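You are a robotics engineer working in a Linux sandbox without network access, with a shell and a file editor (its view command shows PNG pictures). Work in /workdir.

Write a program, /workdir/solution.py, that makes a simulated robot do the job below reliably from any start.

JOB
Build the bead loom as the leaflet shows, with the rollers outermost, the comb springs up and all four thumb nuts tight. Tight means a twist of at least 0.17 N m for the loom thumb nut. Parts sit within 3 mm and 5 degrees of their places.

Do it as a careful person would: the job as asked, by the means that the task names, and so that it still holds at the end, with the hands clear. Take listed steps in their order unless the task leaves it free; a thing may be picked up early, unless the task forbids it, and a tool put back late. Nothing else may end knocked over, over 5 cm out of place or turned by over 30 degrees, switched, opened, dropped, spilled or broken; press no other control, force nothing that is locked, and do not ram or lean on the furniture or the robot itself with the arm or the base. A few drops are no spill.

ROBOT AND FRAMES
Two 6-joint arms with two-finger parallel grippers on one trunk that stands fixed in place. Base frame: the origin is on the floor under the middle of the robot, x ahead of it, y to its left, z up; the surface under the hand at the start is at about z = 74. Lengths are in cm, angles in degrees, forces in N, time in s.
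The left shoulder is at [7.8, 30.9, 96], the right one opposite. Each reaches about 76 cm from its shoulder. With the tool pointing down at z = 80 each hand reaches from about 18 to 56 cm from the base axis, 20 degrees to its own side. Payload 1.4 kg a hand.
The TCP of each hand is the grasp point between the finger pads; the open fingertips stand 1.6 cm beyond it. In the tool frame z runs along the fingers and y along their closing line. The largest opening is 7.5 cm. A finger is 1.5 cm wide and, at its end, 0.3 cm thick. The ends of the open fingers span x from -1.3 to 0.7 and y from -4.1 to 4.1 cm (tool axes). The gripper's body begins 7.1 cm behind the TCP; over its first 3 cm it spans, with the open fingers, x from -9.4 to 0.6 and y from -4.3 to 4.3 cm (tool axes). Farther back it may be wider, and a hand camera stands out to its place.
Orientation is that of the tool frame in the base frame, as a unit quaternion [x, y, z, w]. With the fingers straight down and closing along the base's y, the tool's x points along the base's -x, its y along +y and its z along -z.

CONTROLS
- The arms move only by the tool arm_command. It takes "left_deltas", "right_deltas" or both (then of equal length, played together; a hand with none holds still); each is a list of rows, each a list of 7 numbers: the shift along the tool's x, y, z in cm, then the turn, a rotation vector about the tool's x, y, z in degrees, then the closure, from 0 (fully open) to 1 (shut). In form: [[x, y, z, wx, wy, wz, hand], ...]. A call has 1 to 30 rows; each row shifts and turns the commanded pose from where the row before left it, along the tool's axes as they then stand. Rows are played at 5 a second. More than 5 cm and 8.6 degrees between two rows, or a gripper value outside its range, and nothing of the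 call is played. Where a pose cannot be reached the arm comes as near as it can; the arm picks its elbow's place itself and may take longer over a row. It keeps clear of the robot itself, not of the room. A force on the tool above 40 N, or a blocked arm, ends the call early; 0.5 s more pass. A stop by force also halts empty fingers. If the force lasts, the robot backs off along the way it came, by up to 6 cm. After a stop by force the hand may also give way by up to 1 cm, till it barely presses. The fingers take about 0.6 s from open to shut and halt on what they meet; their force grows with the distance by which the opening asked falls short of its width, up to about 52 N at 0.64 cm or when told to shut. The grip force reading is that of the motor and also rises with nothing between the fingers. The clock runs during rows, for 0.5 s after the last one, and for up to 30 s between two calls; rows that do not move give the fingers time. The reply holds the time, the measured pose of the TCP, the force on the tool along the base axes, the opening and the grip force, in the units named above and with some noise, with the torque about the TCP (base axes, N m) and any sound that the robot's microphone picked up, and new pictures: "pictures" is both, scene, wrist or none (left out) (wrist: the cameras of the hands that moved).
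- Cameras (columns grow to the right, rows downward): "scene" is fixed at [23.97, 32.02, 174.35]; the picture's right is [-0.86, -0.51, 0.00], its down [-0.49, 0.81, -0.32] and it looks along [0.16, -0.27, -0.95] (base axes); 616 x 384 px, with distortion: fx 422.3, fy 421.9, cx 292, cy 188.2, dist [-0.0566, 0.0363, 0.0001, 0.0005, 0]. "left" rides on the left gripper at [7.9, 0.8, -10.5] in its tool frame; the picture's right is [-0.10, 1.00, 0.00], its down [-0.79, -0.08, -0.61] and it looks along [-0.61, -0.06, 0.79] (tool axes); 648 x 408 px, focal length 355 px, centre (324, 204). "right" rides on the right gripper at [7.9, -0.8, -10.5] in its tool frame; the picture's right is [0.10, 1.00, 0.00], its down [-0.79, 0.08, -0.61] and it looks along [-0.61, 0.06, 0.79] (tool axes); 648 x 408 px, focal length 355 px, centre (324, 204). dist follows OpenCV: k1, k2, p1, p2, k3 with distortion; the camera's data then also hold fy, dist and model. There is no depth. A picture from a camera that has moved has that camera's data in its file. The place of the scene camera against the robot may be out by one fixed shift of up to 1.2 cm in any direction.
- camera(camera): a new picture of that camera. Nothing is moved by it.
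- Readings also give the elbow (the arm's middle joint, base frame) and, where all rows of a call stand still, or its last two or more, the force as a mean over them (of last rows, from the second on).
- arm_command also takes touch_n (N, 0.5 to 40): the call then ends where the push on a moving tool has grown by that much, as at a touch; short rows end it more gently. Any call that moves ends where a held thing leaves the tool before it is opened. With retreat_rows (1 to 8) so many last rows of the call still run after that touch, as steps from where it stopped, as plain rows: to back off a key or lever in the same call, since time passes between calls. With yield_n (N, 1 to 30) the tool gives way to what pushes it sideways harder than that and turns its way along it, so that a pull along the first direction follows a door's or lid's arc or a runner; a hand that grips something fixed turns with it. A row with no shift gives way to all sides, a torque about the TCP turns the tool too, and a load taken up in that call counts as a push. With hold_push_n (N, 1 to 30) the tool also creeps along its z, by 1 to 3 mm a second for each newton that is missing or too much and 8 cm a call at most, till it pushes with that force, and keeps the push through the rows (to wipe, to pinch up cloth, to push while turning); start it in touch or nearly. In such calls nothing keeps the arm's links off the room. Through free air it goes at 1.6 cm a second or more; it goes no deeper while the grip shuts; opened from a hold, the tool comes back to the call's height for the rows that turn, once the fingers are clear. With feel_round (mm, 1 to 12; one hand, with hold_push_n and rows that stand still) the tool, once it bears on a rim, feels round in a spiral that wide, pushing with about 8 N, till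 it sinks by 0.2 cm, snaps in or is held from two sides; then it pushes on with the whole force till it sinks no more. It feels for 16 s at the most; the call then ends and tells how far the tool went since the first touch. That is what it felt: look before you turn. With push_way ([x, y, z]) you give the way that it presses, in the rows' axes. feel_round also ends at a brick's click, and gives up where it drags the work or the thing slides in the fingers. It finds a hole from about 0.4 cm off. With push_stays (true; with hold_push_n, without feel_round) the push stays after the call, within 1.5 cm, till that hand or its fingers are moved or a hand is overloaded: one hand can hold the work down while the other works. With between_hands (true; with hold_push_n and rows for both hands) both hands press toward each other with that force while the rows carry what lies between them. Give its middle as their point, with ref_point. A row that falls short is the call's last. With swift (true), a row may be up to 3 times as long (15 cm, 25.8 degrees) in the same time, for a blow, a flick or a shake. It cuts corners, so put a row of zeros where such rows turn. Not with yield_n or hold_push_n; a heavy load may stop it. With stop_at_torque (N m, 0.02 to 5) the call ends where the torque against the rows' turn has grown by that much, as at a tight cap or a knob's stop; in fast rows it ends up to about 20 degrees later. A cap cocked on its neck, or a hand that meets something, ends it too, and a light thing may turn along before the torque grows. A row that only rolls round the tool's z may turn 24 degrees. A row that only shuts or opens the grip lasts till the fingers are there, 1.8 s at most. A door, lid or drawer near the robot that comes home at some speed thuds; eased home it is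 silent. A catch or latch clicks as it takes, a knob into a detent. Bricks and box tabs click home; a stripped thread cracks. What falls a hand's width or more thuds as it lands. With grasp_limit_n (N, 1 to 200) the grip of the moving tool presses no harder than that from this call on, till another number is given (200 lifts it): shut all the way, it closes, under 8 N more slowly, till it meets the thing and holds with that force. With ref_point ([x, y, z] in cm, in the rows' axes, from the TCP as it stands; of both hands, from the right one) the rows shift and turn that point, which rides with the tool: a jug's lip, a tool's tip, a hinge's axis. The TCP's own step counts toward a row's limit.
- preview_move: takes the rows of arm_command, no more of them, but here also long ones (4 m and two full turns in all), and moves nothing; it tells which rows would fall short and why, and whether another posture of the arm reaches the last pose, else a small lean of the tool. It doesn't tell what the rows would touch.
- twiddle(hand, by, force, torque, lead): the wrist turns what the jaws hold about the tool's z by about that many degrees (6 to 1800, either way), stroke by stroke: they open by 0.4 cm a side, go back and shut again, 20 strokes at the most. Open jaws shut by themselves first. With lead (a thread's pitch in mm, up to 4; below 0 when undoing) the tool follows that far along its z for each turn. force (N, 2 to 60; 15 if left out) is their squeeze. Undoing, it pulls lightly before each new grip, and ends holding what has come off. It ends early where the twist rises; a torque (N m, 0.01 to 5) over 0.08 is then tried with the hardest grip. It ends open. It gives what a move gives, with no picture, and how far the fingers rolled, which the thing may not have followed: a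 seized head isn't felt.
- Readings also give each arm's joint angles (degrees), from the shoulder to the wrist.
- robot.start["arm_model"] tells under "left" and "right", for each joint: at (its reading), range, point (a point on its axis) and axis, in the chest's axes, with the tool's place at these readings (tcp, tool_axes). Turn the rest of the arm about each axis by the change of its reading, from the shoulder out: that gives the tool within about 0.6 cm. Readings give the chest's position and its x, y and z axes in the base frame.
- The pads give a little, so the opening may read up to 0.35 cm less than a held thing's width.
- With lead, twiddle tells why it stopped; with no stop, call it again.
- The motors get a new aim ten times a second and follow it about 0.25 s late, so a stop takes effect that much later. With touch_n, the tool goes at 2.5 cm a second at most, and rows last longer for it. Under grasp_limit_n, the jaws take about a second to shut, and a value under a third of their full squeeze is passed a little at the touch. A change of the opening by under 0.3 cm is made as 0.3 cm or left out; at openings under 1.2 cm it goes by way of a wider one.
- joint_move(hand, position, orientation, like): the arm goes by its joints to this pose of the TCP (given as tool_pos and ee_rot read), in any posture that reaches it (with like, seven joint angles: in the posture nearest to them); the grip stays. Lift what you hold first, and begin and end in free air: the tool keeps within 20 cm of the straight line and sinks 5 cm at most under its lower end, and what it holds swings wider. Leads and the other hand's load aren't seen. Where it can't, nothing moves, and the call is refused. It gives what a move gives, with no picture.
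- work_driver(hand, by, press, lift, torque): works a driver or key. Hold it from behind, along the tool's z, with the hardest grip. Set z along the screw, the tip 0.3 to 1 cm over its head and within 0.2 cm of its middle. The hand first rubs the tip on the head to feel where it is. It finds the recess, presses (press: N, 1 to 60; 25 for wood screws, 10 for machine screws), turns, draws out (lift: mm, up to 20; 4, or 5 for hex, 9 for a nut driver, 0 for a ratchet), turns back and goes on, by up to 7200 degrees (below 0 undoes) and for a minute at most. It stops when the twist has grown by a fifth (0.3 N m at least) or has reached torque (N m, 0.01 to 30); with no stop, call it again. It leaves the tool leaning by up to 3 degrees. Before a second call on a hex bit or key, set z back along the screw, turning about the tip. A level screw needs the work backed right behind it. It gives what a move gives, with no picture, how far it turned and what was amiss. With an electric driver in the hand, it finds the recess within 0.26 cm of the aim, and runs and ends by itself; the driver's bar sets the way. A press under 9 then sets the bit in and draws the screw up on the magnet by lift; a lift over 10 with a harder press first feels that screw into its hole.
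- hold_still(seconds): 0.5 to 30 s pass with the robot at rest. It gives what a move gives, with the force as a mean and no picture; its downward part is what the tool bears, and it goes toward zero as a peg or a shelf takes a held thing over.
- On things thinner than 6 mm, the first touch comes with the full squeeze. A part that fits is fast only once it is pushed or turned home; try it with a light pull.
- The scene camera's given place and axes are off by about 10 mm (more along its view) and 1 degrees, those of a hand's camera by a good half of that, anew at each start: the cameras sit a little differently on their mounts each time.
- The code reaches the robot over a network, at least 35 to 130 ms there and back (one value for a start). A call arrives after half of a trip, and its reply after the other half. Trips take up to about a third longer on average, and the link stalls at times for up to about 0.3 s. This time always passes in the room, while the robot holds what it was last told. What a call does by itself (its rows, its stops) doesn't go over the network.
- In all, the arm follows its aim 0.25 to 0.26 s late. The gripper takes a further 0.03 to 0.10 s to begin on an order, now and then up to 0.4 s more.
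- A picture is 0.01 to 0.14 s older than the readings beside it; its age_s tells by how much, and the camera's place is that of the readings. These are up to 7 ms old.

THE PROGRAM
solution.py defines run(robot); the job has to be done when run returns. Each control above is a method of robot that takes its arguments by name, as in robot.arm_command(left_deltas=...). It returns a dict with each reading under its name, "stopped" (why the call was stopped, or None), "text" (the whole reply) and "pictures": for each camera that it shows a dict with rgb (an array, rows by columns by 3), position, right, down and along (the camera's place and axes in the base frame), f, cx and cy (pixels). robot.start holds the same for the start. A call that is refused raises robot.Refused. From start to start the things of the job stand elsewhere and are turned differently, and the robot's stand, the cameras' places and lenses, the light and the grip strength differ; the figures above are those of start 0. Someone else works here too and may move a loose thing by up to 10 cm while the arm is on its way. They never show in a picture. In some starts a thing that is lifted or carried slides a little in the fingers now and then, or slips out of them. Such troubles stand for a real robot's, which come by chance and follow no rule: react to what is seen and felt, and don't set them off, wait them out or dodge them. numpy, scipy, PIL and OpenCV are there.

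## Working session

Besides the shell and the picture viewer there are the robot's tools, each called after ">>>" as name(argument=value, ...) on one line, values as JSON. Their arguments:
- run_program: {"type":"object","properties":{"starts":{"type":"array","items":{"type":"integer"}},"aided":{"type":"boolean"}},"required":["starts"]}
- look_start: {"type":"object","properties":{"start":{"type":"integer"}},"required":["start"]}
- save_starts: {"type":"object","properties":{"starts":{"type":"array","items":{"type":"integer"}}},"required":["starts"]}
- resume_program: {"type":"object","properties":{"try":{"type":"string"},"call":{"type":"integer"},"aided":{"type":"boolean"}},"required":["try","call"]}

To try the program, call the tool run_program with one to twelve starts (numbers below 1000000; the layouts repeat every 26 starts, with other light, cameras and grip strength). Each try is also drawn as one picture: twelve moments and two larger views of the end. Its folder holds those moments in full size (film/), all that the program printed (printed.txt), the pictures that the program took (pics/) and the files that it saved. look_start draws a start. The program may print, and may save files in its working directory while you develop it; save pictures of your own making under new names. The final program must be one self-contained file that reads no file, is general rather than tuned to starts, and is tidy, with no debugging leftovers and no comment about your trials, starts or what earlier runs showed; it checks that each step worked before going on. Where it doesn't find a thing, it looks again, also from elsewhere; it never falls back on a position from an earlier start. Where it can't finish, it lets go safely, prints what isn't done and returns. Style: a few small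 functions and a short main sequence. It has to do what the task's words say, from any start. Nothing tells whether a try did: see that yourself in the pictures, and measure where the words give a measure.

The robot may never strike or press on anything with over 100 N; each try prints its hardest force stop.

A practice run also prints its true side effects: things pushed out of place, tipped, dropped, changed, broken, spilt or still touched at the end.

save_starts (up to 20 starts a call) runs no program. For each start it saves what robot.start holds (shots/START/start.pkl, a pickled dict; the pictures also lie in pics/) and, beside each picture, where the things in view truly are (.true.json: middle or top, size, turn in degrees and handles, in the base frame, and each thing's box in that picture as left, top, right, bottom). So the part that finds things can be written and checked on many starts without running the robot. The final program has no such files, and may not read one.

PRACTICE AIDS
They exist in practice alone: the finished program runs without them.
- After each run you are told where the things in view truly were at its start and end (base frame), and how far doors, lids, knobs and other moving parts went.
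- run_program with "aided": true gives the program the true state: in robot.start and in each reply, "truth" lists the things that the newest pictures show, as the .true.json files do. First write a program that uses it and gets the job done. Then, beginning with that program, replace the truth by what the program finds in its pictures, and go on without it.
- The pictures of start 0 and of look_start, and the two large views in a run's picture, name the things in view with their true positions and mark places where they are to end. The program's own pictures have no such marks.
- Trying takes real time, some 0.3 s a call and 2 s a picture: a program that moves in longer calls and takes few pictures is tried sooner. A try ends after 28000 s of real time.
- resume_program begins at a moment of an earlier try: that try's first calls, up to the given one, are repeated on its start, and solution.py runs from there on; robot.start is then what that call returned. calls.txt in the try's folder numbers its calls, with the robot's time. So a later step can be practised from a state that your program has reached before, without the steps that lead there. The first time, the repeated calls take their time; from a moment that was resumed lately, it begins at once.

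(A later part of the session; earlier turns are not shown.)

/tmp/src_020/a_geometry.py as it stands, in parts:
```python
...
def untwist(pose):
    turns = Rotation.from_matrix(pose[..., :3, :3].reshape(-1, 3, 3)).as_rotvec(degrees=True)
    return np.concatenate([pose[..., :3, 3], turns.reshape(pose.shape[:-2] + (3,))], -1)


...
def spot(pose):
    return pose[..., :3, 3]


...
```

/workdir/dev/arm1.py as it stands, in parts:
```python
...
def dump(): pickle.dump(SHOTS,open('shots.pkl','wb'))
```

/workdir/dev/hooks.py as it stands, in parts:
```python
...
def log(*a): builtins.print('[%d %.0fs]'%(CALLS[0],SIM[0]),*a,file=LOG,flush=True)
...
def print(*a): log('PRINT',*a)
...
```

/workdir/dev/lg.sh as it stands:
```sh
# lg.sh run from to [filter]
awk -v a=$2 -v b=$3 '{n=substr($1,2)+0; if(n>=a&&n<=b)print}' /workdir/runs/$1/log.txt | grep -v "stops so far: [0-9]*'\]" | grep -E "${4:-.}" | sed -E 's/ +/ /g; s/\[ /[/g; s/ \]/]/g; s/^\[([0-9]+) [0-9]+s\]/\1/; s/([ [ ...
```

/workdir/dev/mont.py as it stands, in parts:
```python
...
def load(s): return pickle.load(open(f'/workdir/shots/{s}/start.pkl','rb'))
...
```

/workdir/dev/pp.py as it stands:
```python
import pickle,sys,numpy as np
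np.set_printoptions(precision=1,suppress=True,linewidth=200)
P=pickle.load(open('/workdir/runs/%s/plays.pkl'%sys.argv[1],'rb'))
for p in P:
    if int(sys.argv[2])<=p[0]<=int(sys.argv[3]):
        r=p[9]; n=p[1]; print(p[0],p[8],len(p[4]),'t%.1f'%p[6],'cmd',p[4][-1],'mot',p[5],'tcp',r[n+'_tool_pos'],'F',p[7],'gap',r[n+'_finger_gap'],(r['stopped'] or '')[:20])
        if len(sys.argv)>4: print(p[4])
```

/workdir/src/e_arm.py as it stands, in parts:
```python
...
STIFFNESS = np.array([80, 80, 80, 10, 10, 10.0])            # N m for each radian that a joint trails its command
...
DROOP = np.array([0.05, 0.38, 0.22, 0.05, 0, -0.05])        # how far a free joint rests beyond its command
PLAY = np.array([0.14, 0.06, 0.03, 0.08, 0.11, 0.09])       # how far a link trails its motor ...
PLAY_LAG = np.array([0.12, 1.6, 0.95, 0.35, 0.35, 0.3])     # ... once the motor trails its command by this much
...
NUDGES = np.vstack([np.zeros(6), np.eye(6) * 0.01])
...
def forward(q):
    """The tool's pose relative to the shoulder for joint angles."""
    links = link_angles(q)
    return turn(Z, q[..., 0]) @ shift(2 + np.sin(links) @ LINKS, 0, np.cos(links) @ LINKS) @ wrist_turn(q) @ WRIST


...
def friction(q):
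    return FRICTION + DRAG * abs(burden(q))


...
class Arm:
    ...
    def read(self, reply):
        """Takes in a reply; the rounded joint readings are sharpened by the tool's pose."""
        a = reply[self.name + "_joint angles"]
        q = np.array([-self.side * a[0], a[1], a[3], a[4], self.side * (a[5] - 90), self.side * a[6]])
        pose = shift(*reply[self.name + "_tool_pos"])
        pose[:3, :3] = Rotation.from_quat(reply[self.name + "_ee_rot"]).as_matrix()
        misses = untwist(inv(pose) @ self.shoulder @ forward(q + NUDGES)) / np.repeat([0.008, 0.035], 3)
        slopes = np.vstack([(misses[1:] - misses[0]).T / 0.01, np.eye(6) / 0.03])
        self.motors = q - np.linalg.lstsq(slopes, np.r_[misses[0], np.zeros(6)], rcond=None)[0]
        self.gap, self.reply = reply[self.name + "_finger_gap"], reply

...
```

```bash
cd /workdir && cat dev/hooks.py | head -120; W=170 bash dev/lg.sh 024_start42 448 462; python3 dev/pp.py 024_start42 450 462
```

```text
# ---- dev hooks
import pickle,time,traceback,os
np.set_printoptions(precision=2,suppress=True,linewidth=200)
LOG=open('log.txt','w'); T0=time.time(); CALLS=[0]; SIM=[0]; MAXCALLS=[2500]; VIEWS=[]
import builtins
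def log(*a): builtins.print('[%d %.0fs]'%(CALLS[0],SIM[0]),*a,file=LOG,flush=True)
def fmt(T): return '%s'%untwist(T)
NAMES={id(v):k for k,v in list(globals().items()) if isinstance(v,Shape)}
class Spy:
    def __init__(s,r): s.r=r; s.start=r.start; s.Refused=r.Refused; s.truth=r.start.get('truth')
    def __getattr__(s,n):
        def f(**k):
            try: d=getattr(s.r,n)(**k)
            except s.r.Refused as e: CALLS[0]+=1; log('REFUSED',n,e); raise
            if CALLS[0]>=MAXCALLS[0]: raise SystemError('call cap')
            CALLS[0]+=1; SIM[0]=d.get('time',SIM[0]); s.truth=d.get('truth') or s.truth
            t=d['text']; extra=[l for l in t.split("\n") if not l.startswith(("time:","left_","right_","chest","picture","stops so"))and l.strip() and "joints allow a turn" not in l]
            if d.get('stopped') or (extra and n!='camera'): log('TEXT',n,d.get('stopped'),extra)
            return d
        return f
_vinit=View.__init__
def vinit(s,picture,eye,hand,mat):
    _vinit(s,picture,eye,hand,mat); s.n=len(VIEWS); VIEWS.append(1)
    pickle.dump(dict(pic={k:(cv2.imencode('.png',v)[1] if k=='rgb' else v) for k,v in picture.items()},eye=eye,tool=hand[0][1],gap=2*abs((inv(hand[0][1])@hand[1][1])[1,3]),mat=mat),open('v%03d.pkl'%s.n,'wb'))
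View.__init__=vinit
MATCHES=[]
_locate=View.locate
def locate(s,shape,colour,guess,spread,bodies=(),axes=None):
    m=_locate(s,shape,colour,guess,spread,bodies,axes); MATCHES.append((s.n,NAMES.get(id(shape),'FRAME'),guess,m.pose,m.seen,m.edges,m.colour,spread))
    if traceback.extract_stack()[-2].name!='find_on_patch': log('  v%d'%s.n,NAMES.get(id(shape),'FRAME'),'n%d e%.2f c%.2f'%(m.seen,m.edges,m.colour),'at',spot(m.pose),'d',spot(m.pose)-spot(guess),untwist(m.pose@inv(guess))[3:])
    return m
View.locate=locate
_fop=find_on_patch
def find_on_patch(view,shape,colour,pixels,*a,**k):
    m=_fop(view,shape,colour,pixels,*a,**k); log('  v%d patch'%view.n,NAMES.get(id(shape)),len(pixels),'n%d e%.2f c%.2f'%(m.seen,m.edges,m.colour),fmt(m.pose)); return m
_settle=Arm.settle
def settle(s,*a,**k):
    c=CALLS[0]; r=_settle(s,*a,**k); log('  settle in %d'%r,'miss',s.misses(a[0],*[(a[i+1] if len(a)>i+1 else k.get(n,d)) for i,(n,d) in enumerate([('point',(0,0,0)),('within',.05),('above',0)])])[0]); return r
Arm.settle=settle
def snapshot(b):
    return dict(calls=CALLS[0],arms=[{k:v for k,v in vars(a).items() if k not in('robot','reply','load')} for a in b.arms],loads=[b.parts.index(a.load) if a.load else None for a in b.arms],
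        fixed={k:v for k,v in vars(b).items() if k not in('arms','parts','working','robot')},working=b.working and b.working.name,
        parts=[(KINDS.index(p.kind),{k:v for k,v in vars(p).items() if k!='kind'}) for p in b.parts])
def checkpoint(b,tag=''):
    pickle.dump(snapshot(b),open('state%04d.pkl'%CALLS[0],'wb')); pickle.dump(MATCHES,open('matches.pkl','wb')); log('CHECKPOINT',tag,'real %.0f cpu %.0f'%(time.time()-T0,time.process_time()))
def restore(robot,S):
    b=Bench(robot); vars(b).update(S['fixed']); b.parts=[Part(KINDS[k],**v) for k,v in S['parts']]; CALLS[0]=S['calls']
    for a,v,l in zip(b.arms,S['arms'],S['loads']): vars(a).update(v); a.load=None if l is None else b.parts[l]
    b.working={a.name:a for a in b.arms}.get(S['working']); return b
def show(b):
    log('base',fmt(b.base),'rack',b.rack is not None and fmt(b.rack),'tray',b.tray is not None and fmt(b.tray))
    for p in b.parts: log('   ',p.kind.name,p.seat,carry(p.pose,p.kind.shape.centre)[0],untwist(p.pose)[3:])
PLAYS=[]
_play=Arm.play
def play(s,commands,closures=None,**o):
    c0,m0=s.command.copy(),s.motors.copy(); r=_play(s,commands,closures,**o); PLAYS.append((CALLS[0],s.name,c0,m0,np.array(commands),s.motors.copy(),s.reply['time'],s.reply[s.name+'_contact_force'],traceback.extract_stack()[-2].name,{k:v for k,v in s.reply.items() if k not in('pictures','text','truth')})); return r
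Arm.play=play
def rep(arm,tag,goal=None,foot=np.eye(4)):
    r=arm.reply; log('  ',tag,'F',np.array(r[arm.name+'_contact_force']),'gap',arm.gap,'lag',arm.command-arm.motors,
      *(() if goal is None else ('off',spot(arm.tool@arm.load.held@foot)-spot(goal@foot),untwist(arm.tool@arm.load.held@inv(goal))[3:])))
def traced(name,before=None,after=None):
    f=globals()[name]
    def g(*a,**k):
        log(name.upper(),*(before(*a) if before else ()))
        try: r=f(*a,**k)
        except Trouble as t: log('TROUBLE in',name,t); raise
        if after: after(r,*a)
        return r
    globals()[name]=g
traced('plan_next',None,lambda t,b,k:log('  plan',k.name,t.arm.name,'seat',t.seat,'cost %.1f'%t.cost,'w',t.width,'pick',spot(t.pick),t.pick[:3,2],'put z',(t.goal@inv(t.part.pose)@t.pick)[:3,2]))
traced('take',None,lambda r,b,t:(rep(t.arm,'taken'),checkpoint(b,'taken')))
traced('put',None,lambda r,b,t:checkpoint(b,'put'))
traced('lower',lambda arm,goal,*a:('off',spot(arm.tool@arm.load.held)-spot(goal),untwist(arm.tool@arm.load.held@inv(goal))[3:]))
for n in ('recover','set_down','let_go','plan_regrip'): traced(n)
_ho=height_over
def height_over(arm,goal):
    h=_ho(arm,goal)
    if height_over.last!=CALLS[0]: height_over.last=CALLS[0]; log('   ',PLAYS[-1][8],'h %.2f'%h,'xy',(spot(arm.tool@arm.load.held)-spot(goal))[:2],untwist(arm.tool@arm.load.held@inv(goal))[3:],'F',np.array(arm.reply[arm.name+'_contact_force']))
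    return h
height_over.last=0
TROUBLES=[0,4]
_rec=recover
def recover(b):
    TROUBLES[0]+=1; checkpoint(b,'trouble')
    if TROUBLES[0]>=TROUBLES[1]: raise SystemError('too many troubles')
    return _rec(b)
def print(*a): log('PRINT',*a)
_screw=Arm.screw
def screw(s,axis,turns,**o):
    t0=s.tool; r=_screw(s,axis,turns,**o); d=untwist(inv(shift(*axis))@s.tool@inv(t0)@shift(*axis)); P=s.reply
    log('  SCREW stop',r,'of %.0f'%turns[-1],'went',d,'T',np.array(P[s.name+'_wrist_torque']),'F',np.array(P[s.name+'_contact_force']),'gap',s.gap,'grip',P[s.name+'_grasp_force'],'lag',s.command-s.motors)
    return r
Arm.screw=screw
def nut_truth(robot,at):
    T=[t for t in (robot.truth['things'] if isinstance(robot.truth,dict) else robot.truth or []) if 'nut' in t['name']]
    return T and min(T,key=lambda t:norm(np.array(t['centre'])-at))
_lp=Bench.locate_part
def locate_part(b,view,part,*s):
    m=_lp(b,view,part,*s)
    if part.kind is NUTS and part.seat is not None:
        t=nut_truth(b.arms[0].robot,spot(part.pose)); log('  NUT',untwist(inv(b.base@NUTS.seats[part.seat])@part.pose)[:5],'truth',t and {k:v for k,v in t.items() if k not in('name','size','box')})
    if part.kind is CHEEKS: log('    proof %.2f'%part.proof)
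    return m
Bench.locate_part=locate_part
traced('start_thread',None,lambda r,b,a:log('  caught',r))
traced('is_fast',None,lambda r,b,a:log('  fast',r))
_ss=sight_seat
def sight_seat(b,arm,seat):
    g=_ss(b,arm,seat)
    if arm.load.kind is NUTS:
        miss=spot(arm.load.pose)-spot(g)-[0,0,STUD_TIP]; sg=unit(spot(g)-spot(arm.tool@arm.mount)); t=nut_truth(arm.robot,spot(g))
        log('  nutmiss',miss,'perp %.2f'%norm(np.cross(miss,sg)),'tilt',untwist(arm.load.pose@inv(g))[3:5],'truth',t and t['centre'])
    return g
traced('tighten',None,lambda r,b,n:checkpoint(b,'tight'))
traced('plan_stroke',None,lambda r,b,n:log('  stroke',r[0].name,'lean %.0f'%angle_between(r[1][0][:3,2],np.array([0,0,-1])),len(r[1]),r[0].angles_for(b.base@NUTS.seats[n.seat]@r[1][[0,-1]])))
450 v117 FRAME n362 e0.98 c0.97 at [40.53 11.95 73.99] d [.03 -.08 -.01] [-.16 .15 -.27]
450 v117 COMB n96 e0.74 c1.00 at [40.59 1.51 80.17] d [-.03 .04 -.01] [.14 .17 .46]
450 v117 COMB n88 e0.75 c1.00 at [40.59 1.56 80.11] d [-.02 .09 -.07] [.3 .23 .39]
450 CHECKPOINT put real 1458 cpu 77
450 PLAN_NEXT
450 plan cap left seat 1 cost .1 w 2.3 pick [53. 49.37 75.95] [. -. -1.] put z [-. . -1.]
450 TAKE
455 v118 CAP n91 e0.96 c0.99 at [53.05 49.51 74.6] d [.05 .14 .01] [.04 .01 .72]
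457 v119 CAP n92 e0.90 c1.00 at [53.03 49.47 74.61] d [-.02 -.04 .01] [. -.01 .05]
458 settle in 1 miss [.06 .74 .6 .02 -.04 .07]
460 TEXT arm_command stopped in row 2 (left hand): the force on the tool passed its limit at 40 N (the readings are from after the stop); the commanded pose is now the me
461 TROUBLE in take stopped in row 2 (left hand): the force on the tool passed its limit at 40 N (the readings are from after the stop); the commanded pose is now the mea
461 PRINT cap: stopped in row 2 (left hand): the force on the tool passed its limit at 40 N (the readings are from after the stop); the commanded pose is now the measured
461 CHECKPOINT trouble real 1486 cpu 78
461 RECOVER
450 rest 2 t852.8 cmd [45.5 25.4 92.1 43.3 -2.6 -0.6] mot [45.5 25.7 92.3 43.8 -3.1 -1.1] tcp [35.51, -1.19, 89.38] F [-0.3, 0.3, -1.0] gap 2.61 
451 follow 28 t860.1 cmd [-25.1  -2.4  95.8  74.8   0.    0.1] mot [-25.2  -2.6  96.2  75.8  -0.2   0.4] tcp [29.23, -41.07, 102.4] F [0.0, 0.2, 0.5] gap 2.61 
452 set_gap 4 t861.7 cmd [25.1 -2.8 96.  75.1  0.5  0.7] mot [25.1 -2.3 95.8 75.5 -0.   0.1] tcp [29.57, 41.03, 102.45] F [0.7, 0.6, 0.6] gap 3.81 
453 follow 27 t867.8 cmd [ 20.3  62.7  53.2  61.7  -0.5 -91.5] mot [ 20.2  61.6  52.9  62.7  -0.5 -91.5] tcp [52.67, 51.72, 79.78] F [2.4, 0.3, 1.3] gap 3.81 
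455 rest 2 t869.6 cmd [ 20.4  61.1  52.8  61.9   0.1 -91. ] mot [ 20.4  61.5  52.9  62.5  -0.5 -91.5] tcp [52.7, 51.89, 79.91] F [0.9, 0.6, -0.2] gap 3.81 
456 follow 7 t871.6 cmd [ 20.9  64.8  54.4  58.4  -0.5 -90.1] mot [ 20.5  63.   53.7  59.3  -0.4 -90.7] tcp [53.02, 52.17, 78.31] F [0.8, -0.1, 0.7] gap 3.81 
457 rest 2 t872.7 cmd [ 20.6  62.6  53.5  58.8   0.2 -90.3] mot [ 20.4  62.8  53.8  59.4  -0.4 -90.7] tcp [53.09, 52.09, 78.5] F [0.4, -0.2, -0.7] gap 3.81 
458 pulse 2 t873.9 cmd [ 20.5  62.9  53.6  58.5   0.1 -90.4] mot [ 20.3  63.8  53.6  59.1  -0.4 -90.7] tcp [53.01, 52.0, 77.71] F [-2.1, -1.2, -0.2] gap 3.81 
459 follow 7 t875.9 cmd [ 20.9  66.2  55.7  55.7  -0.5 -90.8] mot [ 20.6  64.5  54.6  57.   -0.5 -90.8] tcp [53.07, 52.2, 76.66] F [0.0, -0.5, 1.4] gap 3.81 
461 pulse 2 t877.8 cmd [ 20.6  64.4  54.3  56.5   0.1 -90.3] mot [ 20.4  65.6  53.7  58.   -0.5 -90.9] tcp [52.81, 51.95, 76.07] F [-2.8, -0.9, 0.3] gap 3.81 
```

```bash
cd /workdir && python3 dev/pp.py 024_start42 461 461 v; grep -h "force on the tool" runs/024_start42/log.txt | head -1 | cut -c1-600; for a in "27 645 648" "27 696 699" "35 529 532" "35 749 752" "38 553 556"; do set -- $a; echo == $1; python3 dev/pp.py 024_start$1 $2 $3 | cut -c1-170; python3 dev/pp.py 024_start$1 $3 $3 v | tail -2; done; ls runs/024_start42 | grep -v pkl; tail -5 runs/024_start42/printed.txt
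```

```text
461 pulse 2 t877.8 cmd [ 20.6  64.4  54.3  56.5   0.1 -90.3] mot [ 20.4  65.6  53.7  58.   -0.5 -90.9] tcp [52.81, 51.95, 76.07] F [-2.8, -0.9, 0.3] gap 3.81 
[[ 20.6  68.2  54.3  56.5  -2.5 -92.2]
 [ 20.6  64.4  54.3  56.5   0.1 -90.3]]
[460 877s] TEXT arm_command stopped in row 2 (left hand): the force on the tool passed its limit at 40 N (the readings are from after the stop); the commanded pose is now the measured one ['stopped in row 2 (left hand): the force on the tool passed its limit at 40 N (the readings are from after the stop); the commanded pose is now the measured one']
== 27
645 pulse 2 t1197.4 cmd [-30.6  69.6  39.6  38.5 -13.2 -32.7] mot [-30.9  72.6  40.   40.2 -13.5 -33.1] tcp [56.6, -2.07, 76.87] F [-0.4, 0.3, -0.4] gap 3.74 
646 pulse 2 t1198.8 cmd [-30.6  71.5  39.3  39.6 -13.  -32.7] mot [-30.5  69.9  39.7  39.4 -13.5 -33.1] tcp [57.88, -2.4, 79.93] F [-0.8, 0.5, 1.0] gap 3.74 
648 pulse 2 t1201.0 cmd [-30.4  70.2  40.   38.8 -13.1 -32.7] mot [-30.6  72.2  41.3  39.3 -13.8 -33.1] tcp [56.57, -1.75, 76.61] F [-1.0, 0.8, 0.7] gap 3.74 
[[-30.4  75.2  42.9  38.8 -15.5 -32.7]
 [-30.4  70.2  40.   38.8 -13.1 -32.7]]
== 27
696 pulse 2 t1287.9 cmd [ -12.7   64.4   51.4   59.8    3.5 -103.6] mot [ -12.8   64.8   52.1   60.3    3.  -104. ] tcp [58.52, 23.33, 77.83] F [-1.8, 0.8, -0.7] gap 3.71
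697 follow 7 t1290.0 cmd [ -12.3   67.1   54.2   56.9    2.9 -103.1] mot [ -12.7   65.4   53.    58.1    2.8 -104. ] tcp [58.74, 23.3, 76.9] F [0.4, 0.2, 0.7] gap 3.71 
699 pulse 2 t1292.0 cmd [ -12.7   65.4   52.8   57.7    3.5 -103.5] mot [ -12.9   66.4   52.5   58.6    3.  -103.5] tcp [58.4, 23.29, 76.25] F [-0.2, 0.0, -0.7] gap 3.71 
[[ -12.7   69.2   52.8   59.9    4.5 -102.7]
 [ -12.7   65.4   52.8   57.7    3.5 -103.5]]
== 35
529 pulse 2 t968.6 cmd [-2.6 76.9 25.9 66.1  9.4 43.1] mot [-2.5 80.  21.  68.7  8.9 42.7] tcp [60.28, 27.23, 77.34] F [-2.7, 0.5, -0.2] gap 3.81 
530 pulse 2 t969.6 cmd [-2.4 79.6 20.8 68.8  9.2 43. ] mot [-2.5 79.9 17.6 70.7  8.5 42.6] tcp [60.76, 27.16, 78.89] F [-0.8, -0.5, 0.9] gap 3.81 
532 pulse 2 t971.6 cmd [-2.4 80.3 18.  70.5  9.1 43. ] mot [-2.6 82.1 20.6 70.1  8.6 42.8] tcp [59.11, 27.15, 75.55] F [4.0, 0.1, 8.6] gap 3.83 
[[-2.4 84.7 20.8 73.1 10.1 43.4]
 [-2.4 80.3 18.  70.5  9.1 43. ]]
== 35
749 pulse 2 t1316.6 cmd [ 33.   77.6  31.2  33.8 -20.2 -34.6] mot [ 32.9  78.6  30.2  35.  -20.6 -34.9] tcp [61.8, 1.97, 77.66] F [-1.9, -0.2, -0.5] gap 7.5 
750 pulse 2 t1318.1 cmd [ 33.   78.4  29.9  34.7 -20.1 -34.5] mot [ 32.9  78.1  31.4  34.  -20.7 -34.8] tcp [61.84, 1.96, 77.65] F [-2.6, -1.6, 0.6] gap 7.5 
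752 pulse 2 t1320.0 cmd [ 33.   77.7  31.5  33.5 -20.1 -34.5] mot [ 32.8  77.6  30.2  35.4 -20.5 -34.9] tcp [61.96, 2.0, 78.66] F [-4.4, -3.5, 1.1] gap 7.5 
[[ 33.   77.7  34.5  36.8 -18.8 -36.1]
 [ 33.   77.7  31.5  33.5 -20.1 -34.5]]
== 38
553 pulse 2 t993.3 cmd [  -8.7   71.4   37.7   74.8   -7.6 -107.6] mot [  -8.8   71.6   37.9   74.8   -8.2 -108. ] tcp [57.32, 23.89, 77.33] F [-1.6, 1.2, 0.0] gap 3.74 
554 follow 8 t995.5 cmd [  -9.    77.2   32.4   77.9   -7.1 -108. ] mot [  -8.9   75.6   32.8   77.2   -8.  -108. ] tcp [57.33, 23.79, 76.01] F [-4.8, -0.3, -0.4] gap 3.7
556 pulse 2 t997.3 cmd [  -8.7   75.6   32.6   76.7   -7.6 -107.5] mot [  -8.8   75.5   34.3   76.4   -8.1 -108. ] tcp [57.03, 23.89, 75.48] F [-0.8, -0.3, 0.9] gap 3.74 
[[  -8.7   80.    32.6   79.4  -10.5 -109.6]
 [  -8.7   75.6   32.6   76.7   -7.6 -107.5]]
calls.txt
film
film.png
log.txt
pics
printed.txt
solution.py
```

```bash
cd /workdir && cat dev/pst.py | head -40; cat > dev/lib.py <<'E'
import glob
exec(''.join(open(f).read() for f in sorted(glob.glob('/workdir/src/*.py'))))
import pickle,sys
np.set_printoptions(precision=2,suppress=True,linewidth=200)
E
cat > dev/pf.py <<'E'
exec(open('/workdir/dev/lib.py').read())
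def jac(q):
    P=forward(q+NUDGES); return np.c_[(spot(P)[1:]-spot(P)[0])/100, np.radians(untwist(P[1:]@inv(P[0]))[:,3:])].T/np.radians(0.01)
R=[]
for d in sorted(glob.glob('/workdir/runs/024_*')):
    for p in pickle.load(open(d+'/plays.pkl','rb')):
        if p[8]=='pulse':
            q=p[3]; k=p[4][0]-q; F=np.linalg.solve(jac(q).T,STIFFNESS*np.radians(k))[:3]
            R.append((norm(F),abs(p[2]-p[5]).max(), 'force' in (p[9]['stopped'] or '') ,q,k,p[5]-q,p[0],d[-2:],p[4],p[2]))
            
pickle.dump(R,open('/tmp/pulses.pkl','wb'))
f=np.array([r[0] for r in R]); print(len(f),np.percentile(f,[50,90,99,100]))
for r in sorted(R,key=lambda r:-r[0])[:25]: print(r[7],r[6],'%.0f'%r[0],r[3][1:3],r[4],r[5])
E
python3 dev/pf.py
```

```text
exec(open('/workdir/dev/lib.py').read())
rows=[]
for f in sorted(sum([glob.glob('/workdir/runs/%s_*/plays.pkl'%r) for r in sys.argv[1:]],[])):
    P=pickle.load(open(f,'rb'))
    for p in P:
        if p[8]!='pulse': continue
        ang=lambda c,m:m-PLAY*np.clip((c-m+DROOP)/PLAY_LAG,-1,1)
        a0=ang(p[2],p[3]); C=p[4]; ch=(C[1]-(a0-DROOP)-PRELOAD)/.7; kick=C[0]-(a0-DROOP)
        rows.append((f,p[0],a0,ch,kick,ang(C[1],p[5])-a0))
A,CH,K,D=(np.array([r[i] for r in rows]) for i in (2,3,4,5))
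if __name__=='__main__':
  for lo,hi in((0,40),(40,55),(55,90)):
    s=(A[:,1]>=lo)&(A[:,1]<hi); print('j2',lo,hi,s.sum())
    for j in range(6):
        out=[]
        for sg in(-1,1):
            m=s&(CH[:,j]*sg>.02); out.append('n%3d ask %.2f got %.2f sd %.2f'%(m.sum(),(CH[m,j]*sg).mean(),(D[m,j]*sg).mean(),(D[m,j]-CH[m,j]).std()))
        m=s&(abs(CH[:,j])<=.02); print('  j%d'%(j+1),*out,'| idle %.2f sd %.2f'%(D[m,j].mean(),D[m,j].std()),sep='  ')
  for r in rows:
    if '023_start10' in r[0] and 94<=r[1]<=108: print(r[1],'ask',r[3],'kick',r[4].round(1),'got',r[5])
3801 [ 20.89  42.04  79.49 202.38]
27 532 202 [80.89 22.21] [-1.19 -0.33 -3.19 -4.26  0.49  1.23] [-0.05 -1.37  0.91 -1.92  0.    0.02]
45 697 194 [77.83 31.69] [ 2.09  3.51 -4.07 -3.79  1.16  1.35] [ 0.53  0.69  1.24 -2.    0.06  0.25]
45 769 157 [77.29 32.61] [ 0.09  3.58 -3.24 -4.03 -1.65  1.29] [ 0.03  0.83 -0.42 -1.34 -0.03  0.12]
35 530 138 [79.98 21.  ] [ 0.16 -4.26 -0.25  3.53 -2.66 -1.49] [ 0.06 -0.04 -3.38  1.99 -0.4  -0.1 ]
38 491 123 [63.5  40.81] [ 0.06 -3.96  3.69  5.27  3.51  2.02] [-0.01 -0.31  1.89  0.89  0.88  0.3 ]
27 533 120 [79.52 23.12] [ 0.06  3.69 -0.19 -2.98 -2.29  1.39] [ 0.    0.51  1.01 -0.49 -0.13  0.15]
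27 598 117 [75.39 32.7 ] [ 0.06 -0.38 -3.89 -2.47  1.86 -1.12] [-0.01  0.72 -0.09 -0.71  0.26  0.04]
38 553 117 [71.51 38.21] [ 0.06  3.65 -2.92 -2.58  0.49 -1.72] [ 0.03  0.08 -0.3  -0.88 -0.08 -0.1 ]
38 441 116 [66.83 32.03] [ 0.03 -0.38  3.38  2.52  1.94  0.41] [ 0.01 -0.02  1.16  0.05  0.14  0.03]
45 708 115 [80.63 30.32] [ 0.08 -0.38 -3.35 -1.56 -1.6   0.41] [ 0.04 -0.22 -0.41 -1.08 -0.75  0.09]
35 752 111 [78.08 31.37] [ 0.06 -0.41  3.12  2.81  1.89 -1.28] [-0.08 -0.49 -1.19  1.41  0.17 -0.08]
35 532 106 [79.94 17.63] [0.03 4.75 3.13 2.36 1.64 0.86] [-0.11  2.19  3.   -0.6   0.14  0.24]
35 529 104 [77.05 26.18] [ 1.12  3.46 -0.24  2.24  0.49  0.41] [ 0.18  2.93 -5.18  2.33 -0.05 -0.02]
27 604 101 [76.74 33.61] [ 0.2  -0.44 -3.62 -2.75 -1.72 -1.19] [ 0.17 -0.4  -2.19 -0.61  0.01  0.1 ]
35 749 100 [77.4  31.39] [ 0.09  4.93 -0.19  3.38 -1.79  1.39] [-0.01  1.19 -1.22  0.87 -0.04  0.25]
40 691 99 [69.9  45.92] [ 1.06  4.26 -3.16 -3.34  0.49  0.41] [ 0.05  0.79 -1.04 -0.65 -0.01  0.03]
42 917 96 [67.15 52.8 ] [ 0.03  4.3  -3.64  2.06 -2.86  0.98] [ 0.08 -0.06  0.18 -0.17 -0.18 -0.01]
42 915 95 [67.29 52.3 ] [ 0.07  4.62 -3.65 -2.29 -3.82  0.81] [ 0.12  0.12 -0.18 -0.97 -0.68 -0.03]
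35 528 93 [77.4  26.98] [ 0.94 -4.84 -0.25  2.56 -2.5   0.41] [ 0.02 -0.36 -0.81  0.52 -0.31 -0.01]
35 527 92 [75.85 27.95] [ 0.03  4.36 -0.2  -3.73  1.62  1.02] [-0.06  1.55 -0.97 -0.6   0.18  0.08]
32 320 90 [71.59 27.82] [ 0.03  3.19 -0.25  3.52  1.55  0.41] [-0.11 -0.01  0.53  0.51  0.14 -0.05]
42 914 90 [67.88 51.02] [-2.5   4.41 -3.22 -2.37  0.49  0.41] [-0.07 -0.59  1.28 -1.04  0.18 -0.03]
40 577 90 [73.12 35.8 ] [ 0.11 -0.38 -3.6  -4.   -2.32  0.41] [ 0.03  0.3   1.01 -1.5  -0.04 -0.  ]
35 977 88 [78.13 28.69] [-1.16 -4.95 -0.19  2.33 -2.31 -1.66] [ 0.06 -0.82 -1.5   1.12 -0.04 -0.03]
32 322 88 [72.4  26.57] [ 0.03  2.85 -0.25  2.43  1.48 -1.64] [ 0.   -1.23  2.6  -1.09  0.09 -0.12]
```

```bash
cd /workdir && sed -i "s/for lo,hi in((0,40),(40,55),(55,90)):/for lo,hi in((0,45),(45,55),(55,62),(62,70),(70,90)):/; s/for j in range(6):/for j in (1,2,3):/" dev/pst.py && python3 dev/pst.py 024; cat > dev/sj.py <<'E'
exec(open('/workdir/dev/lib.py').read())
import re
# j2 at the end of takes / puts / tightens
out={}
for d in sorted(glob.glob('/workdir/runs/%s_*'%sys.argv[1])):
    P={p[0]:p for p in pickle.load(open(d+'/plays.pkl','rb'))}; kind=None
    for l in open(d+'/log.txt'):
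        if ' plan ' in l: kind=l.split(' plan ')[1].split()[0]
        n=int(l[1:].split()[0]) if l[0]=='[' else 0
        if 'LOWER' in l and n in P: out.setdefault(('put',kind),[]).append(P[n][5][1])
        if 'taken F' in l and n in P: out.setdefault(('take',kind),[]).append(P[n][5][1])
for k,v in sorted(out.items()): print(k,len(v),np.percentile(v,[0,25,50,75,90,100]).round())
E
python3 dev/sj.py 024
```

```text
j2 0 45 1333
  j2  n253 ask 0.29 got 0.31 sd 0.22  n903 ask 0.44 got 0.45 sd 0.26  | idle -0.01 sd 0.03
  j3  n 35 ask 0.46 got 0.47 sd 0.34  n 10 ask 0.40 got 0.43 sd 0.33  | idle -0.00 sd 0.04
  j4  n575 ask 0.33 got 0.40 sd 0.21  n452 ask 0.20 got 0.20 sd 0.15  | idle -0.01 sd 0.05
j2 45 55 1012
  j2  n253 ask 0.25 got 0.25 sd 0.25  n489 ask 0.36 got 0.38 sd 0.28  | idle -0.00 sd 0.03
  j3  n 26 ask 0.51 got 0.56 sd 0.43  n  8 ask 0.47 got 0.79 sd 0.79  | idle -0.01 sd 0.11
  j4  n457 ask 0.28 got 0.33 sd 0.25  n339 ask 0.22 got 0.23 sd 0.19  | idle -0.01 sd 0.06
j2 55 62 647
  j2  n221 ask 0.34 got 0.38 sd 0.34  n266 ask 0.33 got 0.39 sd 0.34  | idle -0.00 sd 0.07
  j3  n 31 ask 0.53 got 0.51 sd 0.61  n 23 ask 0.57 got 0.85 sd 0.35  | idle 0.00 sd 0.26
  j4  n281 ask 0.33 got 0.48 sd 0.36  n245 ask 0.27 got 0.31 sd 0.24  | idle -0.06 sd 0.16
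j2 62 70 579
  j2  n205 ask 0.33 got 0.48 sd 0.53  n266 ask 0.41 got 0.55 sd 0.51  | idle -0.05 sd 0.18
  j3  n 47 ask 0.53 got 0.32 sd 0.82  n 48 ask 0.62 got 0.69 sd 0.68  | idle 0.00 sd 0.59
  j4  n237 ask 0.36 got 0.67 sd 0.42  n275 ask 0.35 got 0.39 sd 0.39  | idle -0.11 sd 0.28
j2 70 90 230
  j2  n 74 ask 0.49 got 1.15 sd 0.91  n114 ask 0.50 got 0.67 sd 0.72  | idle -0.13 sd 0.48
  j3  n 45 ask 0.62 got 0.44 sd 1.12  n 38 ask 0.69 got 0.94 sd 1.47  | idle 0.09 sd 1.00
  j4  n101 ask 0.38 got 0.89 sd 0.66  n112 ask 0.41 got 0.45 sd 0.67  | idle -0.26 sd 0.52
('put', 'cap') 73 [ 5. 14. 38. 46. 52. 58.]
('put', 'cheek') 66 [10. 34. 51. 58. 61. 65.]
('put', 'comb') 70 [26. 49. 52. 55. 60. 67.]
('put', 'roller') 26 [16. 36. 43. 51. 58. 71.]
('put', 'thumb') 58 [15. 36. 45. 53. 57. 63.]
('take', 'cap') 68 [ 4. 46. 64. 69. 73. 78.]
('take', 'cheek') 53 [ 6. 26. 38. 44. 53. 62.]
('take', 'comb') 36 [ 8. 27. 40. 46. 52. 65.]
('take', 'roller') 26 [15. 36. 46. 61. 68. 78.]
('take', 'thumb') 60 [18. 46. 55. 64. 66. 77.]
```

```bash
cd /workdir && cat > dev/sst.py <<'E'
exec(open('/workdir/dev/lib.py').read())
rows=[]
ang=lambda c,m:m-PLAY*np.clip((c-m+DROOP)/PLAY_LAG,-1,1)
for f in sorted(sum([glob.glob('/workdir/runs/%s_*/plays.pkl'%r) for r in sys.argv[1:]],[])):
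    P=pickle.load(open(f,'rb'))
    for i,p in enumerate(P):
        if p[8] not in('sink','follow'): continue
        a0=ang(p[2],p[3]); C=p[4]
        if p[8]=='sink':
            ch=C[-1]-C[0]; 
            if abs(p[7][2])>6: continue
            rows.append((0,a0,ch,ang(C[-1],p[5])-a0))
        elif P[i-1][8] in('pulse','rest','sink') and len(C)<14 and i+1<len(P) and P[i+1][8] in ('pulse','set_gap'):
            # glide: the goal is the last command less its lead
            rows.append((1,a0,C[-1]-p[5],ang(C[-1],p[5])-a0))
T,A,CH,D=(np.array([r[i] for r in rows]) for i in range(4))
for lo,hi in((0,45),(45,55),(55,62),(62,70),(70,90)):
    s=(A[:,1]>=lo)&(A[:,1]<hi)&(T==0); out=[]
    for sg in(-1,1):
        m=s&(CH[:,1]*sg>0); out.append('n%3d ask %.2f got %.2f sd %.2f j3 sd %.2f j4 sd %.2f'%(m.sum(),(CH[m,1]*sg).mean(),(D[m,1]*sg).mean(),(D[m,1]-CH[m,1]).std(),D[m,2].std(),D[m,3].std()))
    print(lo,*out,sep=' | ')
print('lag at the end of glides (over friction model)')
for lo,hi in((0,45),(45,55),(55,62),(62,70),(70,90)):
    s=(A[:,1]>=lo)&(A[:,1]<hi)&(T==1); out=[]
    for j in(1,2,3):
      for sg in(-1,1):
        m=s&(D[:,j]*sg>.25); e=(CH[m,j]+DROOP[j])*sg-friction(A[m])[:,j]; out.append('j%d%+d n%d %.2f sd %.2f'%(j+1,sg,m.sum(),e.mean(),e.std()))
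    print(lo,*out,sep=' | ')
E
python3 dev/sst.py 024 2>/dev/null
```

```text
0 | n 71 ask 0.67 got 0.22 sd 0.21 j3 sd 0.06 j4 sd 0.13 | n155 ask 1.15 got 0.88 sd 0.19 j3 sd 0.07 j4 sd 0.13
45 | n101 ask 0.51 got 0.07 sd 0.10 j3 sd 0.11 j4 sd 0.08 | n121 ask 0.86 got 0.55 sd 0.24 j3 sd 0.12 j4 sd 0.14
55 | n 25 ask 0.48 got 0.08 sd 0.12 j3 sd 0.14 j4 sd 0.09 | n 53 ask 0.78 got 0.49 sd 0.23 j3 sd 0.14 j4 sd 0.14
62 | n  2 ask 0.78 got 0.52 sd 0.23 j3 sd 0.02 j4 sd 0.01 | n 26 ask 0.92 got 0.74 sd 0.26 j3 sd 0.28 j4 sd 0.25
70 | n  0 ask nan got nan sd nan j3 sd nan j4 sd nan | n  9 ask 0.97 got 0.84 sd 0.52 j3 sd 0.61 j4 sd 0.35
lag at the end of glides (over friction model)
0 | j2-1 n2 -1.70 sd 0.02 | j2+1 n124 0.20 sd 0.17 | j3-1 n4 -0.52 sd 0.42 | j3+1 n118 -0.10 sd 0.23 | j4-1 n124 -0.07 sd 0.31 | j4+1 n2 -1.89 sd 0.17
45 | j2-1 n0 nan sd nan | j2+1 n55 0.18 sd 0.19 | j3-1 n2 -0.13 sd 0.05 | j3+1 n51 -0.09 sd 0.35 | j4-1 n54 -0.07 sd 0.36 | j4+1 n0 nan sd nan
55 | j2-1 n0 nan sd nan | j2+1 n31 0.17 sd 0.33 | j3-1 n1 2.80 sd 0.00 | j3+1 n26 -0.37 sd 0.35 | j4-1 n30 -0.11 sd 0.37 | j4+1 n1 1.22 sd 0.00
62 | j2-1 n2 -0.08 sd 0.15 | j2+1 n42 0.11 sd 0.52 | j3-1 n8 -0.14 sd 1.15 | j3+1 n44 -0.20 sd 0.53 | j4-1 n51 -0.07 sd 0.49 | j4+1 n3 0.18 sd 0.52
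70 | j2-1 n3 -1.41 sd 1.76 | j2+1 n19 0.34 sd 0.53 | j3-1 n8 0.37 sd 0.86 | j3+1 n19 -1.19 sd 3.28 | j4-1 n20 -0.55 sd 2.09 | j4+1 n6 0.68 sd 1.02
```

```bash
cd /workdir && cat > dev/tk.py <<'E'
exec(open('/workdir/dev/lib.py').read())
import re
# one line for each take that was stretched or troubled
for d in sorted(glob.glob('/workdir/runs/%s_*'%sys.argv[1])):
    P={p[0]:p for p in pickle.load(open(d+'/plays.pkl','rb'))}; plan=None; k=0
    for l in open(d+'/log.txt'):
        n=int(l[1:].split()[0]) if l[0]=='[' else 0
        if ' plan ' in l: plan=re.sub(' +',' ',l.split(' plan ')[1].split('put z')[0]).replace('[ ','[').replace('0.','.'); n0=n
        if 'TROUBLE in take' in l or 'taken F' in l:
            q=[P[i] for i in range(n0+1,n+1) if i in P]; low=min(q,key=lambda p:p[9][p[1]+'_tool_pos'][2])
            bad='TROUBLE' in l
            if bad or low[5][2]<float(sys.argv[2]):
                k+=1
                if k<9: print(d[-2:],n0,n-n0,plan,'gap',low[9][low[1]+'_finger_gap'],'j %.0f %.0f'%tuple(low[5][1:3]),l.split('in take')[1][:32].strip() if bad else 'ok')
E
python3 dev/tk.py 024 45
```

```text
27 524 13 cap right seat 0 cost 2.7 w 2.3 pick [57.94 -16.14 75.93] [-.01 .13 -.99]  gap 3.78 j 81 23 the way is out of reach
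27 543 3 cap right seat 0 cost 4.5 w 6.8 pick [58.39 -15.99 76.53] [.37 .03 -.93]  gap 7.49 j 59 56 the cap lies otherwise than it
27 590 22 cap right seat 0 cost 2.6 w 2.3 pick [57.45 -15.78 75.79] [-.02 .14 -.99]  gap 3.78 j 77 34 ok
27 636 12 cap left seat 2 cost 4.7 w 2.3 pick [57.48 -3.55 76. ] [.19 -.46 -.86]  gap 3.74 j 72 41 stopped in row 4 (left hand): t
27 653 14 cap left seat 2 cost 5.3 w 2.3 pick [57.65 -3.43 76. ] [.19 -.46 -.87]  gap 3.74 j 73 41 ok
27 689 10 cap left seat 3 cost .2 w 2.3 pick [6.29 21.42 75.94] [-. -. -1.]  gap 3.71 j 66 53 stopped in row 2 (left hand): t
30 626 17 cap left seat 3 cost 6.5 w 2.3 pick [64.06 15.96 76. ] [.16 -.48 -.86]  gap 3.8 j 76 44 ok
30 665 20 cap right seat None cost 9.5 w 6.8 pick [67.46 -2.81 75.95] [.48 .51 -.71]  gap 7.51 j 74 43 ok
32 485 17 cap left seat 1 cost 9.7 w 2.3 pick [56.56 -5.04 75.93] [.42 -.44 -.79]  gap 5.1 j 77 35 ok
32 525 17 cap left seat 3 cost 3.1 w 2.3 pick [57.27 13.03 76.12] [.06 -.26 -.96]  gap 3.76 j 73 44 ok
32 905 5 thumb nut left seat 1 cost .2 w 2.4 pick [3.5 -11.69 75.89] [. -. -1.]  gap 3.9 j 58 59 the thumb nut is not where it w
33 557 3 cap left seat 3 cost 4.4 w 2.3 pick [58.43 -3.87 76. ] [.12 -.49 -.86]  gap 3.74 j 73 37 the cap lies otherwise than it
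33 630 6 cap left seat 3 cost .2 w 2.3 pick [31.72 6.06 75.88] [-. . -1.]  gap 3.81 j 18 127 the cap is not where it was
33 643 17 cap left seat 2 cost 1.8 w 2.3 pick [61.63 23.91 75.91] [.22 .13 -.97]  gap 2.26 j 70 44 ok
33 1264 20 thumb nut right seat None cost 3.7 w 2.4 pick [59.18 -25.09 76.08] [.04 .12 -.99]  gap 3.78 j 72 43 ok
35 328 16 roller left seat 1 cost 3.3 w 2.4 pick [4.53 -16.37 76.98] [.38 -.16 -.91]  gap 3.94 j 75 33 ok
35 521 11 cap left seat 1 cost 2.9 w 2.3 pick [57.96 26.6 76.14] [.19 .17 -.97]  gap 3.83 j 82 21 stopped in row 3 (left hand): t
35 631 19 cap right seat 0 cost 4.0 w 6.8 pick [6.12 -14.31 76.23] [.38 .05 -.92]  gap 7.5 j 67 51 the fingers do not get round th
35 655 5 cap right seat 0 cost 12.3 w 2.3 pick [6.39 -.27 75.81] [.19 .68 -.71]  gap 5.1 j 76 37 the cap is not where it was
35 710 20 cap right seat 2 cost 8.6 w 6.8 pick [6.04 .95 76.46] [.61 .02 -.79]  gap 7.5 j 74 42 the fingers do not get round th
35 735 17 cap right seat 2 cost 9.0 w 6.8 pick [6.33 .85 75.92] [.61 -.04 -.8 ]  gap 7.48 j 80 30 stopped in row 2 (right hand):
35 967 25 thumb nut right seat 2 cost 2.4 w 2.4 pick [55.68 -36.05 76.28] [-.05 -.12 -.99]  gap 3.94 j 79 29 ok
36 526 15 cap left seat 1 cost 3.7 w 6.8 pick [57.68 31.74 76.29] [.26 -.04 -.97]  gap 7.46 j 73 39 ok
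36 642 5 cap left seat 3 cost .0 w 2.3 pick [34.22 2.31 75.94] [-. -.01 -1. ]  gap 3.81 j 32 107 the cap lies otherwise than it
36 686 3 cap left seat 2 cost 5.3 w 6.8 pick [59.96 17.79 76.17] [.49 .07 -.87]  gap 7.5 j 63 53 the cap is not where it was
36 696 13 cap left seat 2 cost 6.2 w 6.8 pick [57.67 27.56 76.3 ] [.26 -.03 -.97]  gap 6.7 j 73 39 ok
38 272 13 roller left seat 1 cost 1.5 w 2.4 pick [28.84 -16.22 76.08] [-.02 -.26 -.97]  gap 3.92 j 71 42 ok
38 546 10 cap left seat 1 cost 1.9 w 2.3 pick [54.81 25.6 75.93] [-.06 -.12 -.99]  gap 3.74 j 76 34 stopped in row 2 (left hand): t
38 561 24 cap right seat 0 cost 3.0 w 2.3 pick [57.25 -9.11 75.92] [.02 .13 -.99]  gap 3.81 j 71 45 ok
38 652 12 cap left seat 3 cost 2.7 w 2.3 pick [54.37 13.3 76.07] [.13 -.36 -.92]  gap 3.74 j 75 35 ok
38 689 15 cap right seat 2 cost 2.9 w 2.3 pick [61. -2.89 76.09] [.2 .32 -.93]  gap 3.74 j 74 37 the fingers do not get round th
40 560 4 cap right seat 0 cost 5.0 w 6.8 pick [6.06 -9.33 76.51] [.38 -.01 -.92]  gap 7.49 j 72 34 the cap is not where it was
40 571 20 cap right seat 0 cost 5.4 w 6.8 pick [62.1 -15.89 76.24] [.38 -.01 -.92]  gap 7.49 j 73 39 ok
40 646 16 cap left seat 2 cost 9.1 w 2.3 pick [61.58 1.5 76.02] [.48 .14 -.87]  gap 6.51 j 72 43 ok
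40 715 4 cap left seat 3 cost .0 w 2.3 pick [36.08 1.62 75.86] [-.01 . -1. ]  gap 3.78 j 40 92 the cap lies otherwise than it
41 282 17 roller left seat 1 cost .9 w 2.4 pick [35.5 -14.2 77.08] [.12 -.18 -.98]  gap 2.26 j 73 37 ok
41 575 15 cap right seat 0 cost 9.0 w 2.3 pick [56.09 -7.33 75.93] [.16 .58 -.8 ]  gap 5.1 j 75 38 ok
41 648 21 cap left seat 2 cost 4.8 w 2.3 pick [57.67 2.82 76. ] [.2 -.46 -.87]  gap 3.8 j 76 35 ok
42 450 11 cap left seat 1 cost .1 w 2.3 pick [53. 49.37 75.95] [. -. -1.]  gap 3.81 j 66 54 stopped in row 2 (left hand): t
42 504 4 cap left seat 3 cost 4.4 w 2.3 pick [55.27 -2.44 76.09] [-.07 -.38 -.92]  gap 3.72 j 77 31 the way is out of reach
42 552 3 cap right seat 0 cost 6.4 w 2.3 pick [55.72 -4.09 75.96] [.1 .59 -.8 ]  gap 3.81 j 69 43 the arm does not follow
42 597 14 cap right seat 2 cost 6.4 w 2.3 pick [55.72 -4.09 75.96] [.1 .59 -.8 ]  gap 3.72 j 73 44 ok
42 761 20 thumb nut left seat 3 cost 1.4 w 2.4 pick [47.96 -9.11 76.08] [.12 .05 -.99]  gap 3.93 j 72 43 ok
45 520 4 comb bar right seat 0 cost 9.9 w 1.2 pick [66.49 -2.47 76.04] [.41 .28 -.87]  gap 5.39 j 71 33 stopped in row 27 (right hand):
45 529 3 comb bar right seat 0 cost 1.2 w 1.2 pick [66.49 -2.47 76.04] [.41 .28 -.87]  gap 5.39 j 74 33 the way is out of reach
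45 683 3 cap left seat 3 cost 2.8 w 2.3 pick [6.44 27.55 76.13] [.06 .25 -.97]  gap 3.75 j 74 32 the way is out of reach
45 691 19 cap left seat 3 cost 3.9 w 2.3 pick [6.72 11.49 76.08] [.07 -.38 -.92]  gap 3.72 j 81 30 the fingers do not get round th
45 751 3 cap left seat 0 cost 5.3 w 6.8 pick [61.4 11.65 76.22] [.49 .09 -.87]  gap 7.5 j 61 54 the cap is not where it was
45 761 21 cap right seat 0 cost 9.2 w 2.3 pick [61.36 -3.12 75.8 ] [.17 .69 -.71]  gap 3.78 j 81 34 ok
45 1138 4 thumb nut right seat 2 cost .5 w 2.4 pick [51.3 -31.64 76.08] [-.02 -.13 -.99]  gap 3.78 j 43 85 the thumb nut is not where it w
45 1150 19 thumb nut right seat None cost 6.5 w 2.4 pick [63.61 -1.52 76.08] [.46 .2 -.87]  gap 3.78 j 76 36 ok
```

```bash
cd /workdir && python3 dev/pp.py 024_start35 521 533 | cut -c1-150; echo; python3 dev/pp.py 024_start27 636 648 | cut -c1-150; grep -n "joint_move" runs/024_start35/calls.txt | head -8 | cut -c1-100; sed -n 522,526p runs/024_start35/calls.txt | cut -c1-200
```

```text
521 rest 2 t952.7 cmd [-17.6  12.5 108.   38.   -0.2   1.8] mot [-17.7  12.9 108.2  38.5  -0.7   1.4] tcp [40.42, 18.69, 90.16] F [0.8, 0.1, -0.1] gap
522 set_gap 4 t955.5 cmd [-17.7  12.5 108.   38.   -0.2   1.8] mot [-17.8  12.9 108.2  38.5  -0.7   1.4] tcp [40.4, 18.64, 90.16] F [0.1, -0.5, 0.3] g
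523 follow 22 t960.7 cmd [-3.  73.1 32.8 65.9  9.1 43. ] mot [-3.3 72.8 30.4 68.1  9.2 43.8] tcp [58.85, 26.63, 79.52] F [0.4, -1.0, 0.2] gap 3.81 
524 rest 2 t961.7 cmd [-3.3 72.4 30.2 67.6  9.9 44.4] mot [-3.3 73.1 29.7 68.4  9.2 43.9] tcp [58.94, 26.61, 79.58] F [-2.3, 0.5, 0.1] gap 3.81 
525 follow 8 t964.4 cmd [-2.2 77.8 26.5 65.3  7.7 41.8] mot [-2.6 76.4 27.2 66.9  8.8 42.5] tcp [59.61, 27.17, 77.8] F [-3.7, -0.3, 0.2] gap 3.81 
526 rest 2 t965.4 cmd [-2.6 75.9 27.  66.4  9.5 43.1] mot [-2.7 75.8 28.  66.5  9.1 42.6] tcp [59.67, 27.18, 77.95] F [0.0, 0.2, -0.2] gap 3.81 
527 pulse 2 t966.5 cmd [-2.6 75.9 27.8 65.3  9.7 43.1] mot [-2.7 77.4 27.  65.9  9.3 42.7] tcp [59.84, 27.16, 76.99] F [-1.6, -0.3, -0.4] gap 3.81 
528 pulse 2 t967.6 cmd [-2.6 76.7 26.7 65.5  9.7 43.1] mot [-2.7 77.  26.2 66.4  8.9 42.7] tcp [60.06, 27.08, 77.68] F [-1.5, 0.1, -1.0] gap 3.81 
529 pulse 2 t968.6 cmd [-2.6 76.9 25.9 66.1  9.4 43.1] mot [-2.5 80.  21.  68.7  8.9 42.7] tcp [60.28, 27.23, 77.34] F [-2.7, 0.5, -0.2] gap 3.81 
530 pulse 2 t969.6 cmd [-2.4 79.6 20.8 68.8  9.2 43. ] mot [-2.5 79.9 17.6 70.7  8.5 42.6] tcp [60.76, 27.16, 78.89] F [-0.8, -0.5, 0.9] gap 3.81 
532 pulse 2 t971.6 cmd [-2.4 80.3 18.  70.5  9.1 43. ] mot [-2.6 82.1 20.6 70.1  8.6 42.8] tcp [59.11, 27.15, 75.55] F [4.0, 0.1, 8.6] gap 3.83 

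636 rest 2 t1175.0 cmd [ 26.8  16.7 101.2  36.2   2.    0.5] mot [ 26.7  17.1 101.4  36.8   1.6   0.1] tcp [41.74, -11.52, 91.15] F [-0.4, 0.6, -0.3] 
637 follow 22 t1180.8 cmd [-25.1  -2.4  95.8  74.8   0.    0.1] mot [-24.9  -2.2  95.9  76.   -0.1   0.6] tcp [29.4, -40.91, 102.38] F [0.1, 0.1, -0.1
638 set_gap 4 t1182.3 cmd [24.6 -2.8 96.2 75.2  0.7  0.8] mot [24.6 -2.5 96.1 75.3  0.2  0.2] tcp [29.6, 40.85, 102.38] F [1.0, 0.8, -0.5] gap 3.74 
639 follow 26 t1188.3 cmd [-31.3  70.9  39.   42.3 -13.8 -32.6] mot [-31.3  69.3  40.3  42.7 -13.9 -33.3] tcp [56.2, -2.53, 79.77] F [0.2, -0.1, 0.6] 
640 rest 2 t1189.4 cmd [-31.2  68.8  40.1  42.2 -13.4 -32.9] mot [-31.2  69.2  40.2  42.8 -13.9 -33.3] tcp [56.29, -2.41, 79.86] F [2.1, -0.7, 0.0] ga
641 follow 7 t1191.7 cmd [-30.3  72.4  39.9  38.8 -12.5 -32.2] mot [-30.7  70.8  40.1  39.5 -13.4 -33.1] tcp [57.43, -2.25, 78.72] F [-0.9, 1.3, 1.2] 
642 rest 2 t1192.9 cmd [-30.6  70.4  39.9  39.  -12.9 -32.7] mot [-30.7  70.8  39.4  39.7 -13.5 -33.2] tcp [57.64, -2.41, 79.17] F [0.9, -1.5, 0.2] ga
643 pulse 2 t1194.5 cmd [-30.5  70.9  39.1  39.4 -13.  -32.8] mot [-30.4  72.7  40.1  40.3 -13.5 -33.2] tcp [56.74, -1.6, 76.73] F [0.4, -0.8, -2.1] g
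644 pulse 2 t1195.9 cmd [-30.4  71.6  39.4  39.7 -13.  -32.8] mot [-30.9  69.3  39.3  38.9 -13.9 -33.1] tcp [58.13, -3.06, 80.93] F [-0.3, 0.6, 0.8] g
645 pulse 2 t1197.4 cmd [-30.6  69.6  39.6  38.5 -13.2 -32.7] mot [-30.9  72.6  40.   40.2 -13.5 -33.1] tcp [56.6, -2.07, 76.87] F [-0.4, 0.3, -0.4] g
646 pulse 2 t1198.8 cmd [-30.6  71.5  39.3  39.6 -13.  -32.7] mot [-30.5  69.9  39.7  39.4 -13.5 -33.1] tcp [57.88, -2.4, 79.93] F [-0.8, 0.5, 1.0] ga
648 pulse 2 t1201.0 cmd [-30.4  70.2  40.   38.8 -13.1 -32.7] mot [-30.6  72.2  41.3  39.3 -13.8 -33.1] tcp [56.57, -1.75, 76.61] F [-1.0, 0.8, 0.7] g
1:1 0.8 s joint_move
2:2 1.6 s joint_move
17:17 41.8 s joint_move
41:41 103.5 s joint_move
56:56 154.2 s joint_move
62:62 174.1 s joint_move
80:80 221.7 s joint_move
114:114 290.1 s joint_move
522 955.5 s arm_command
523 960.7 s arm_command
524 961.7 s arm_command
525 964.4 s arm_command
526 965.4 s arm_command
```

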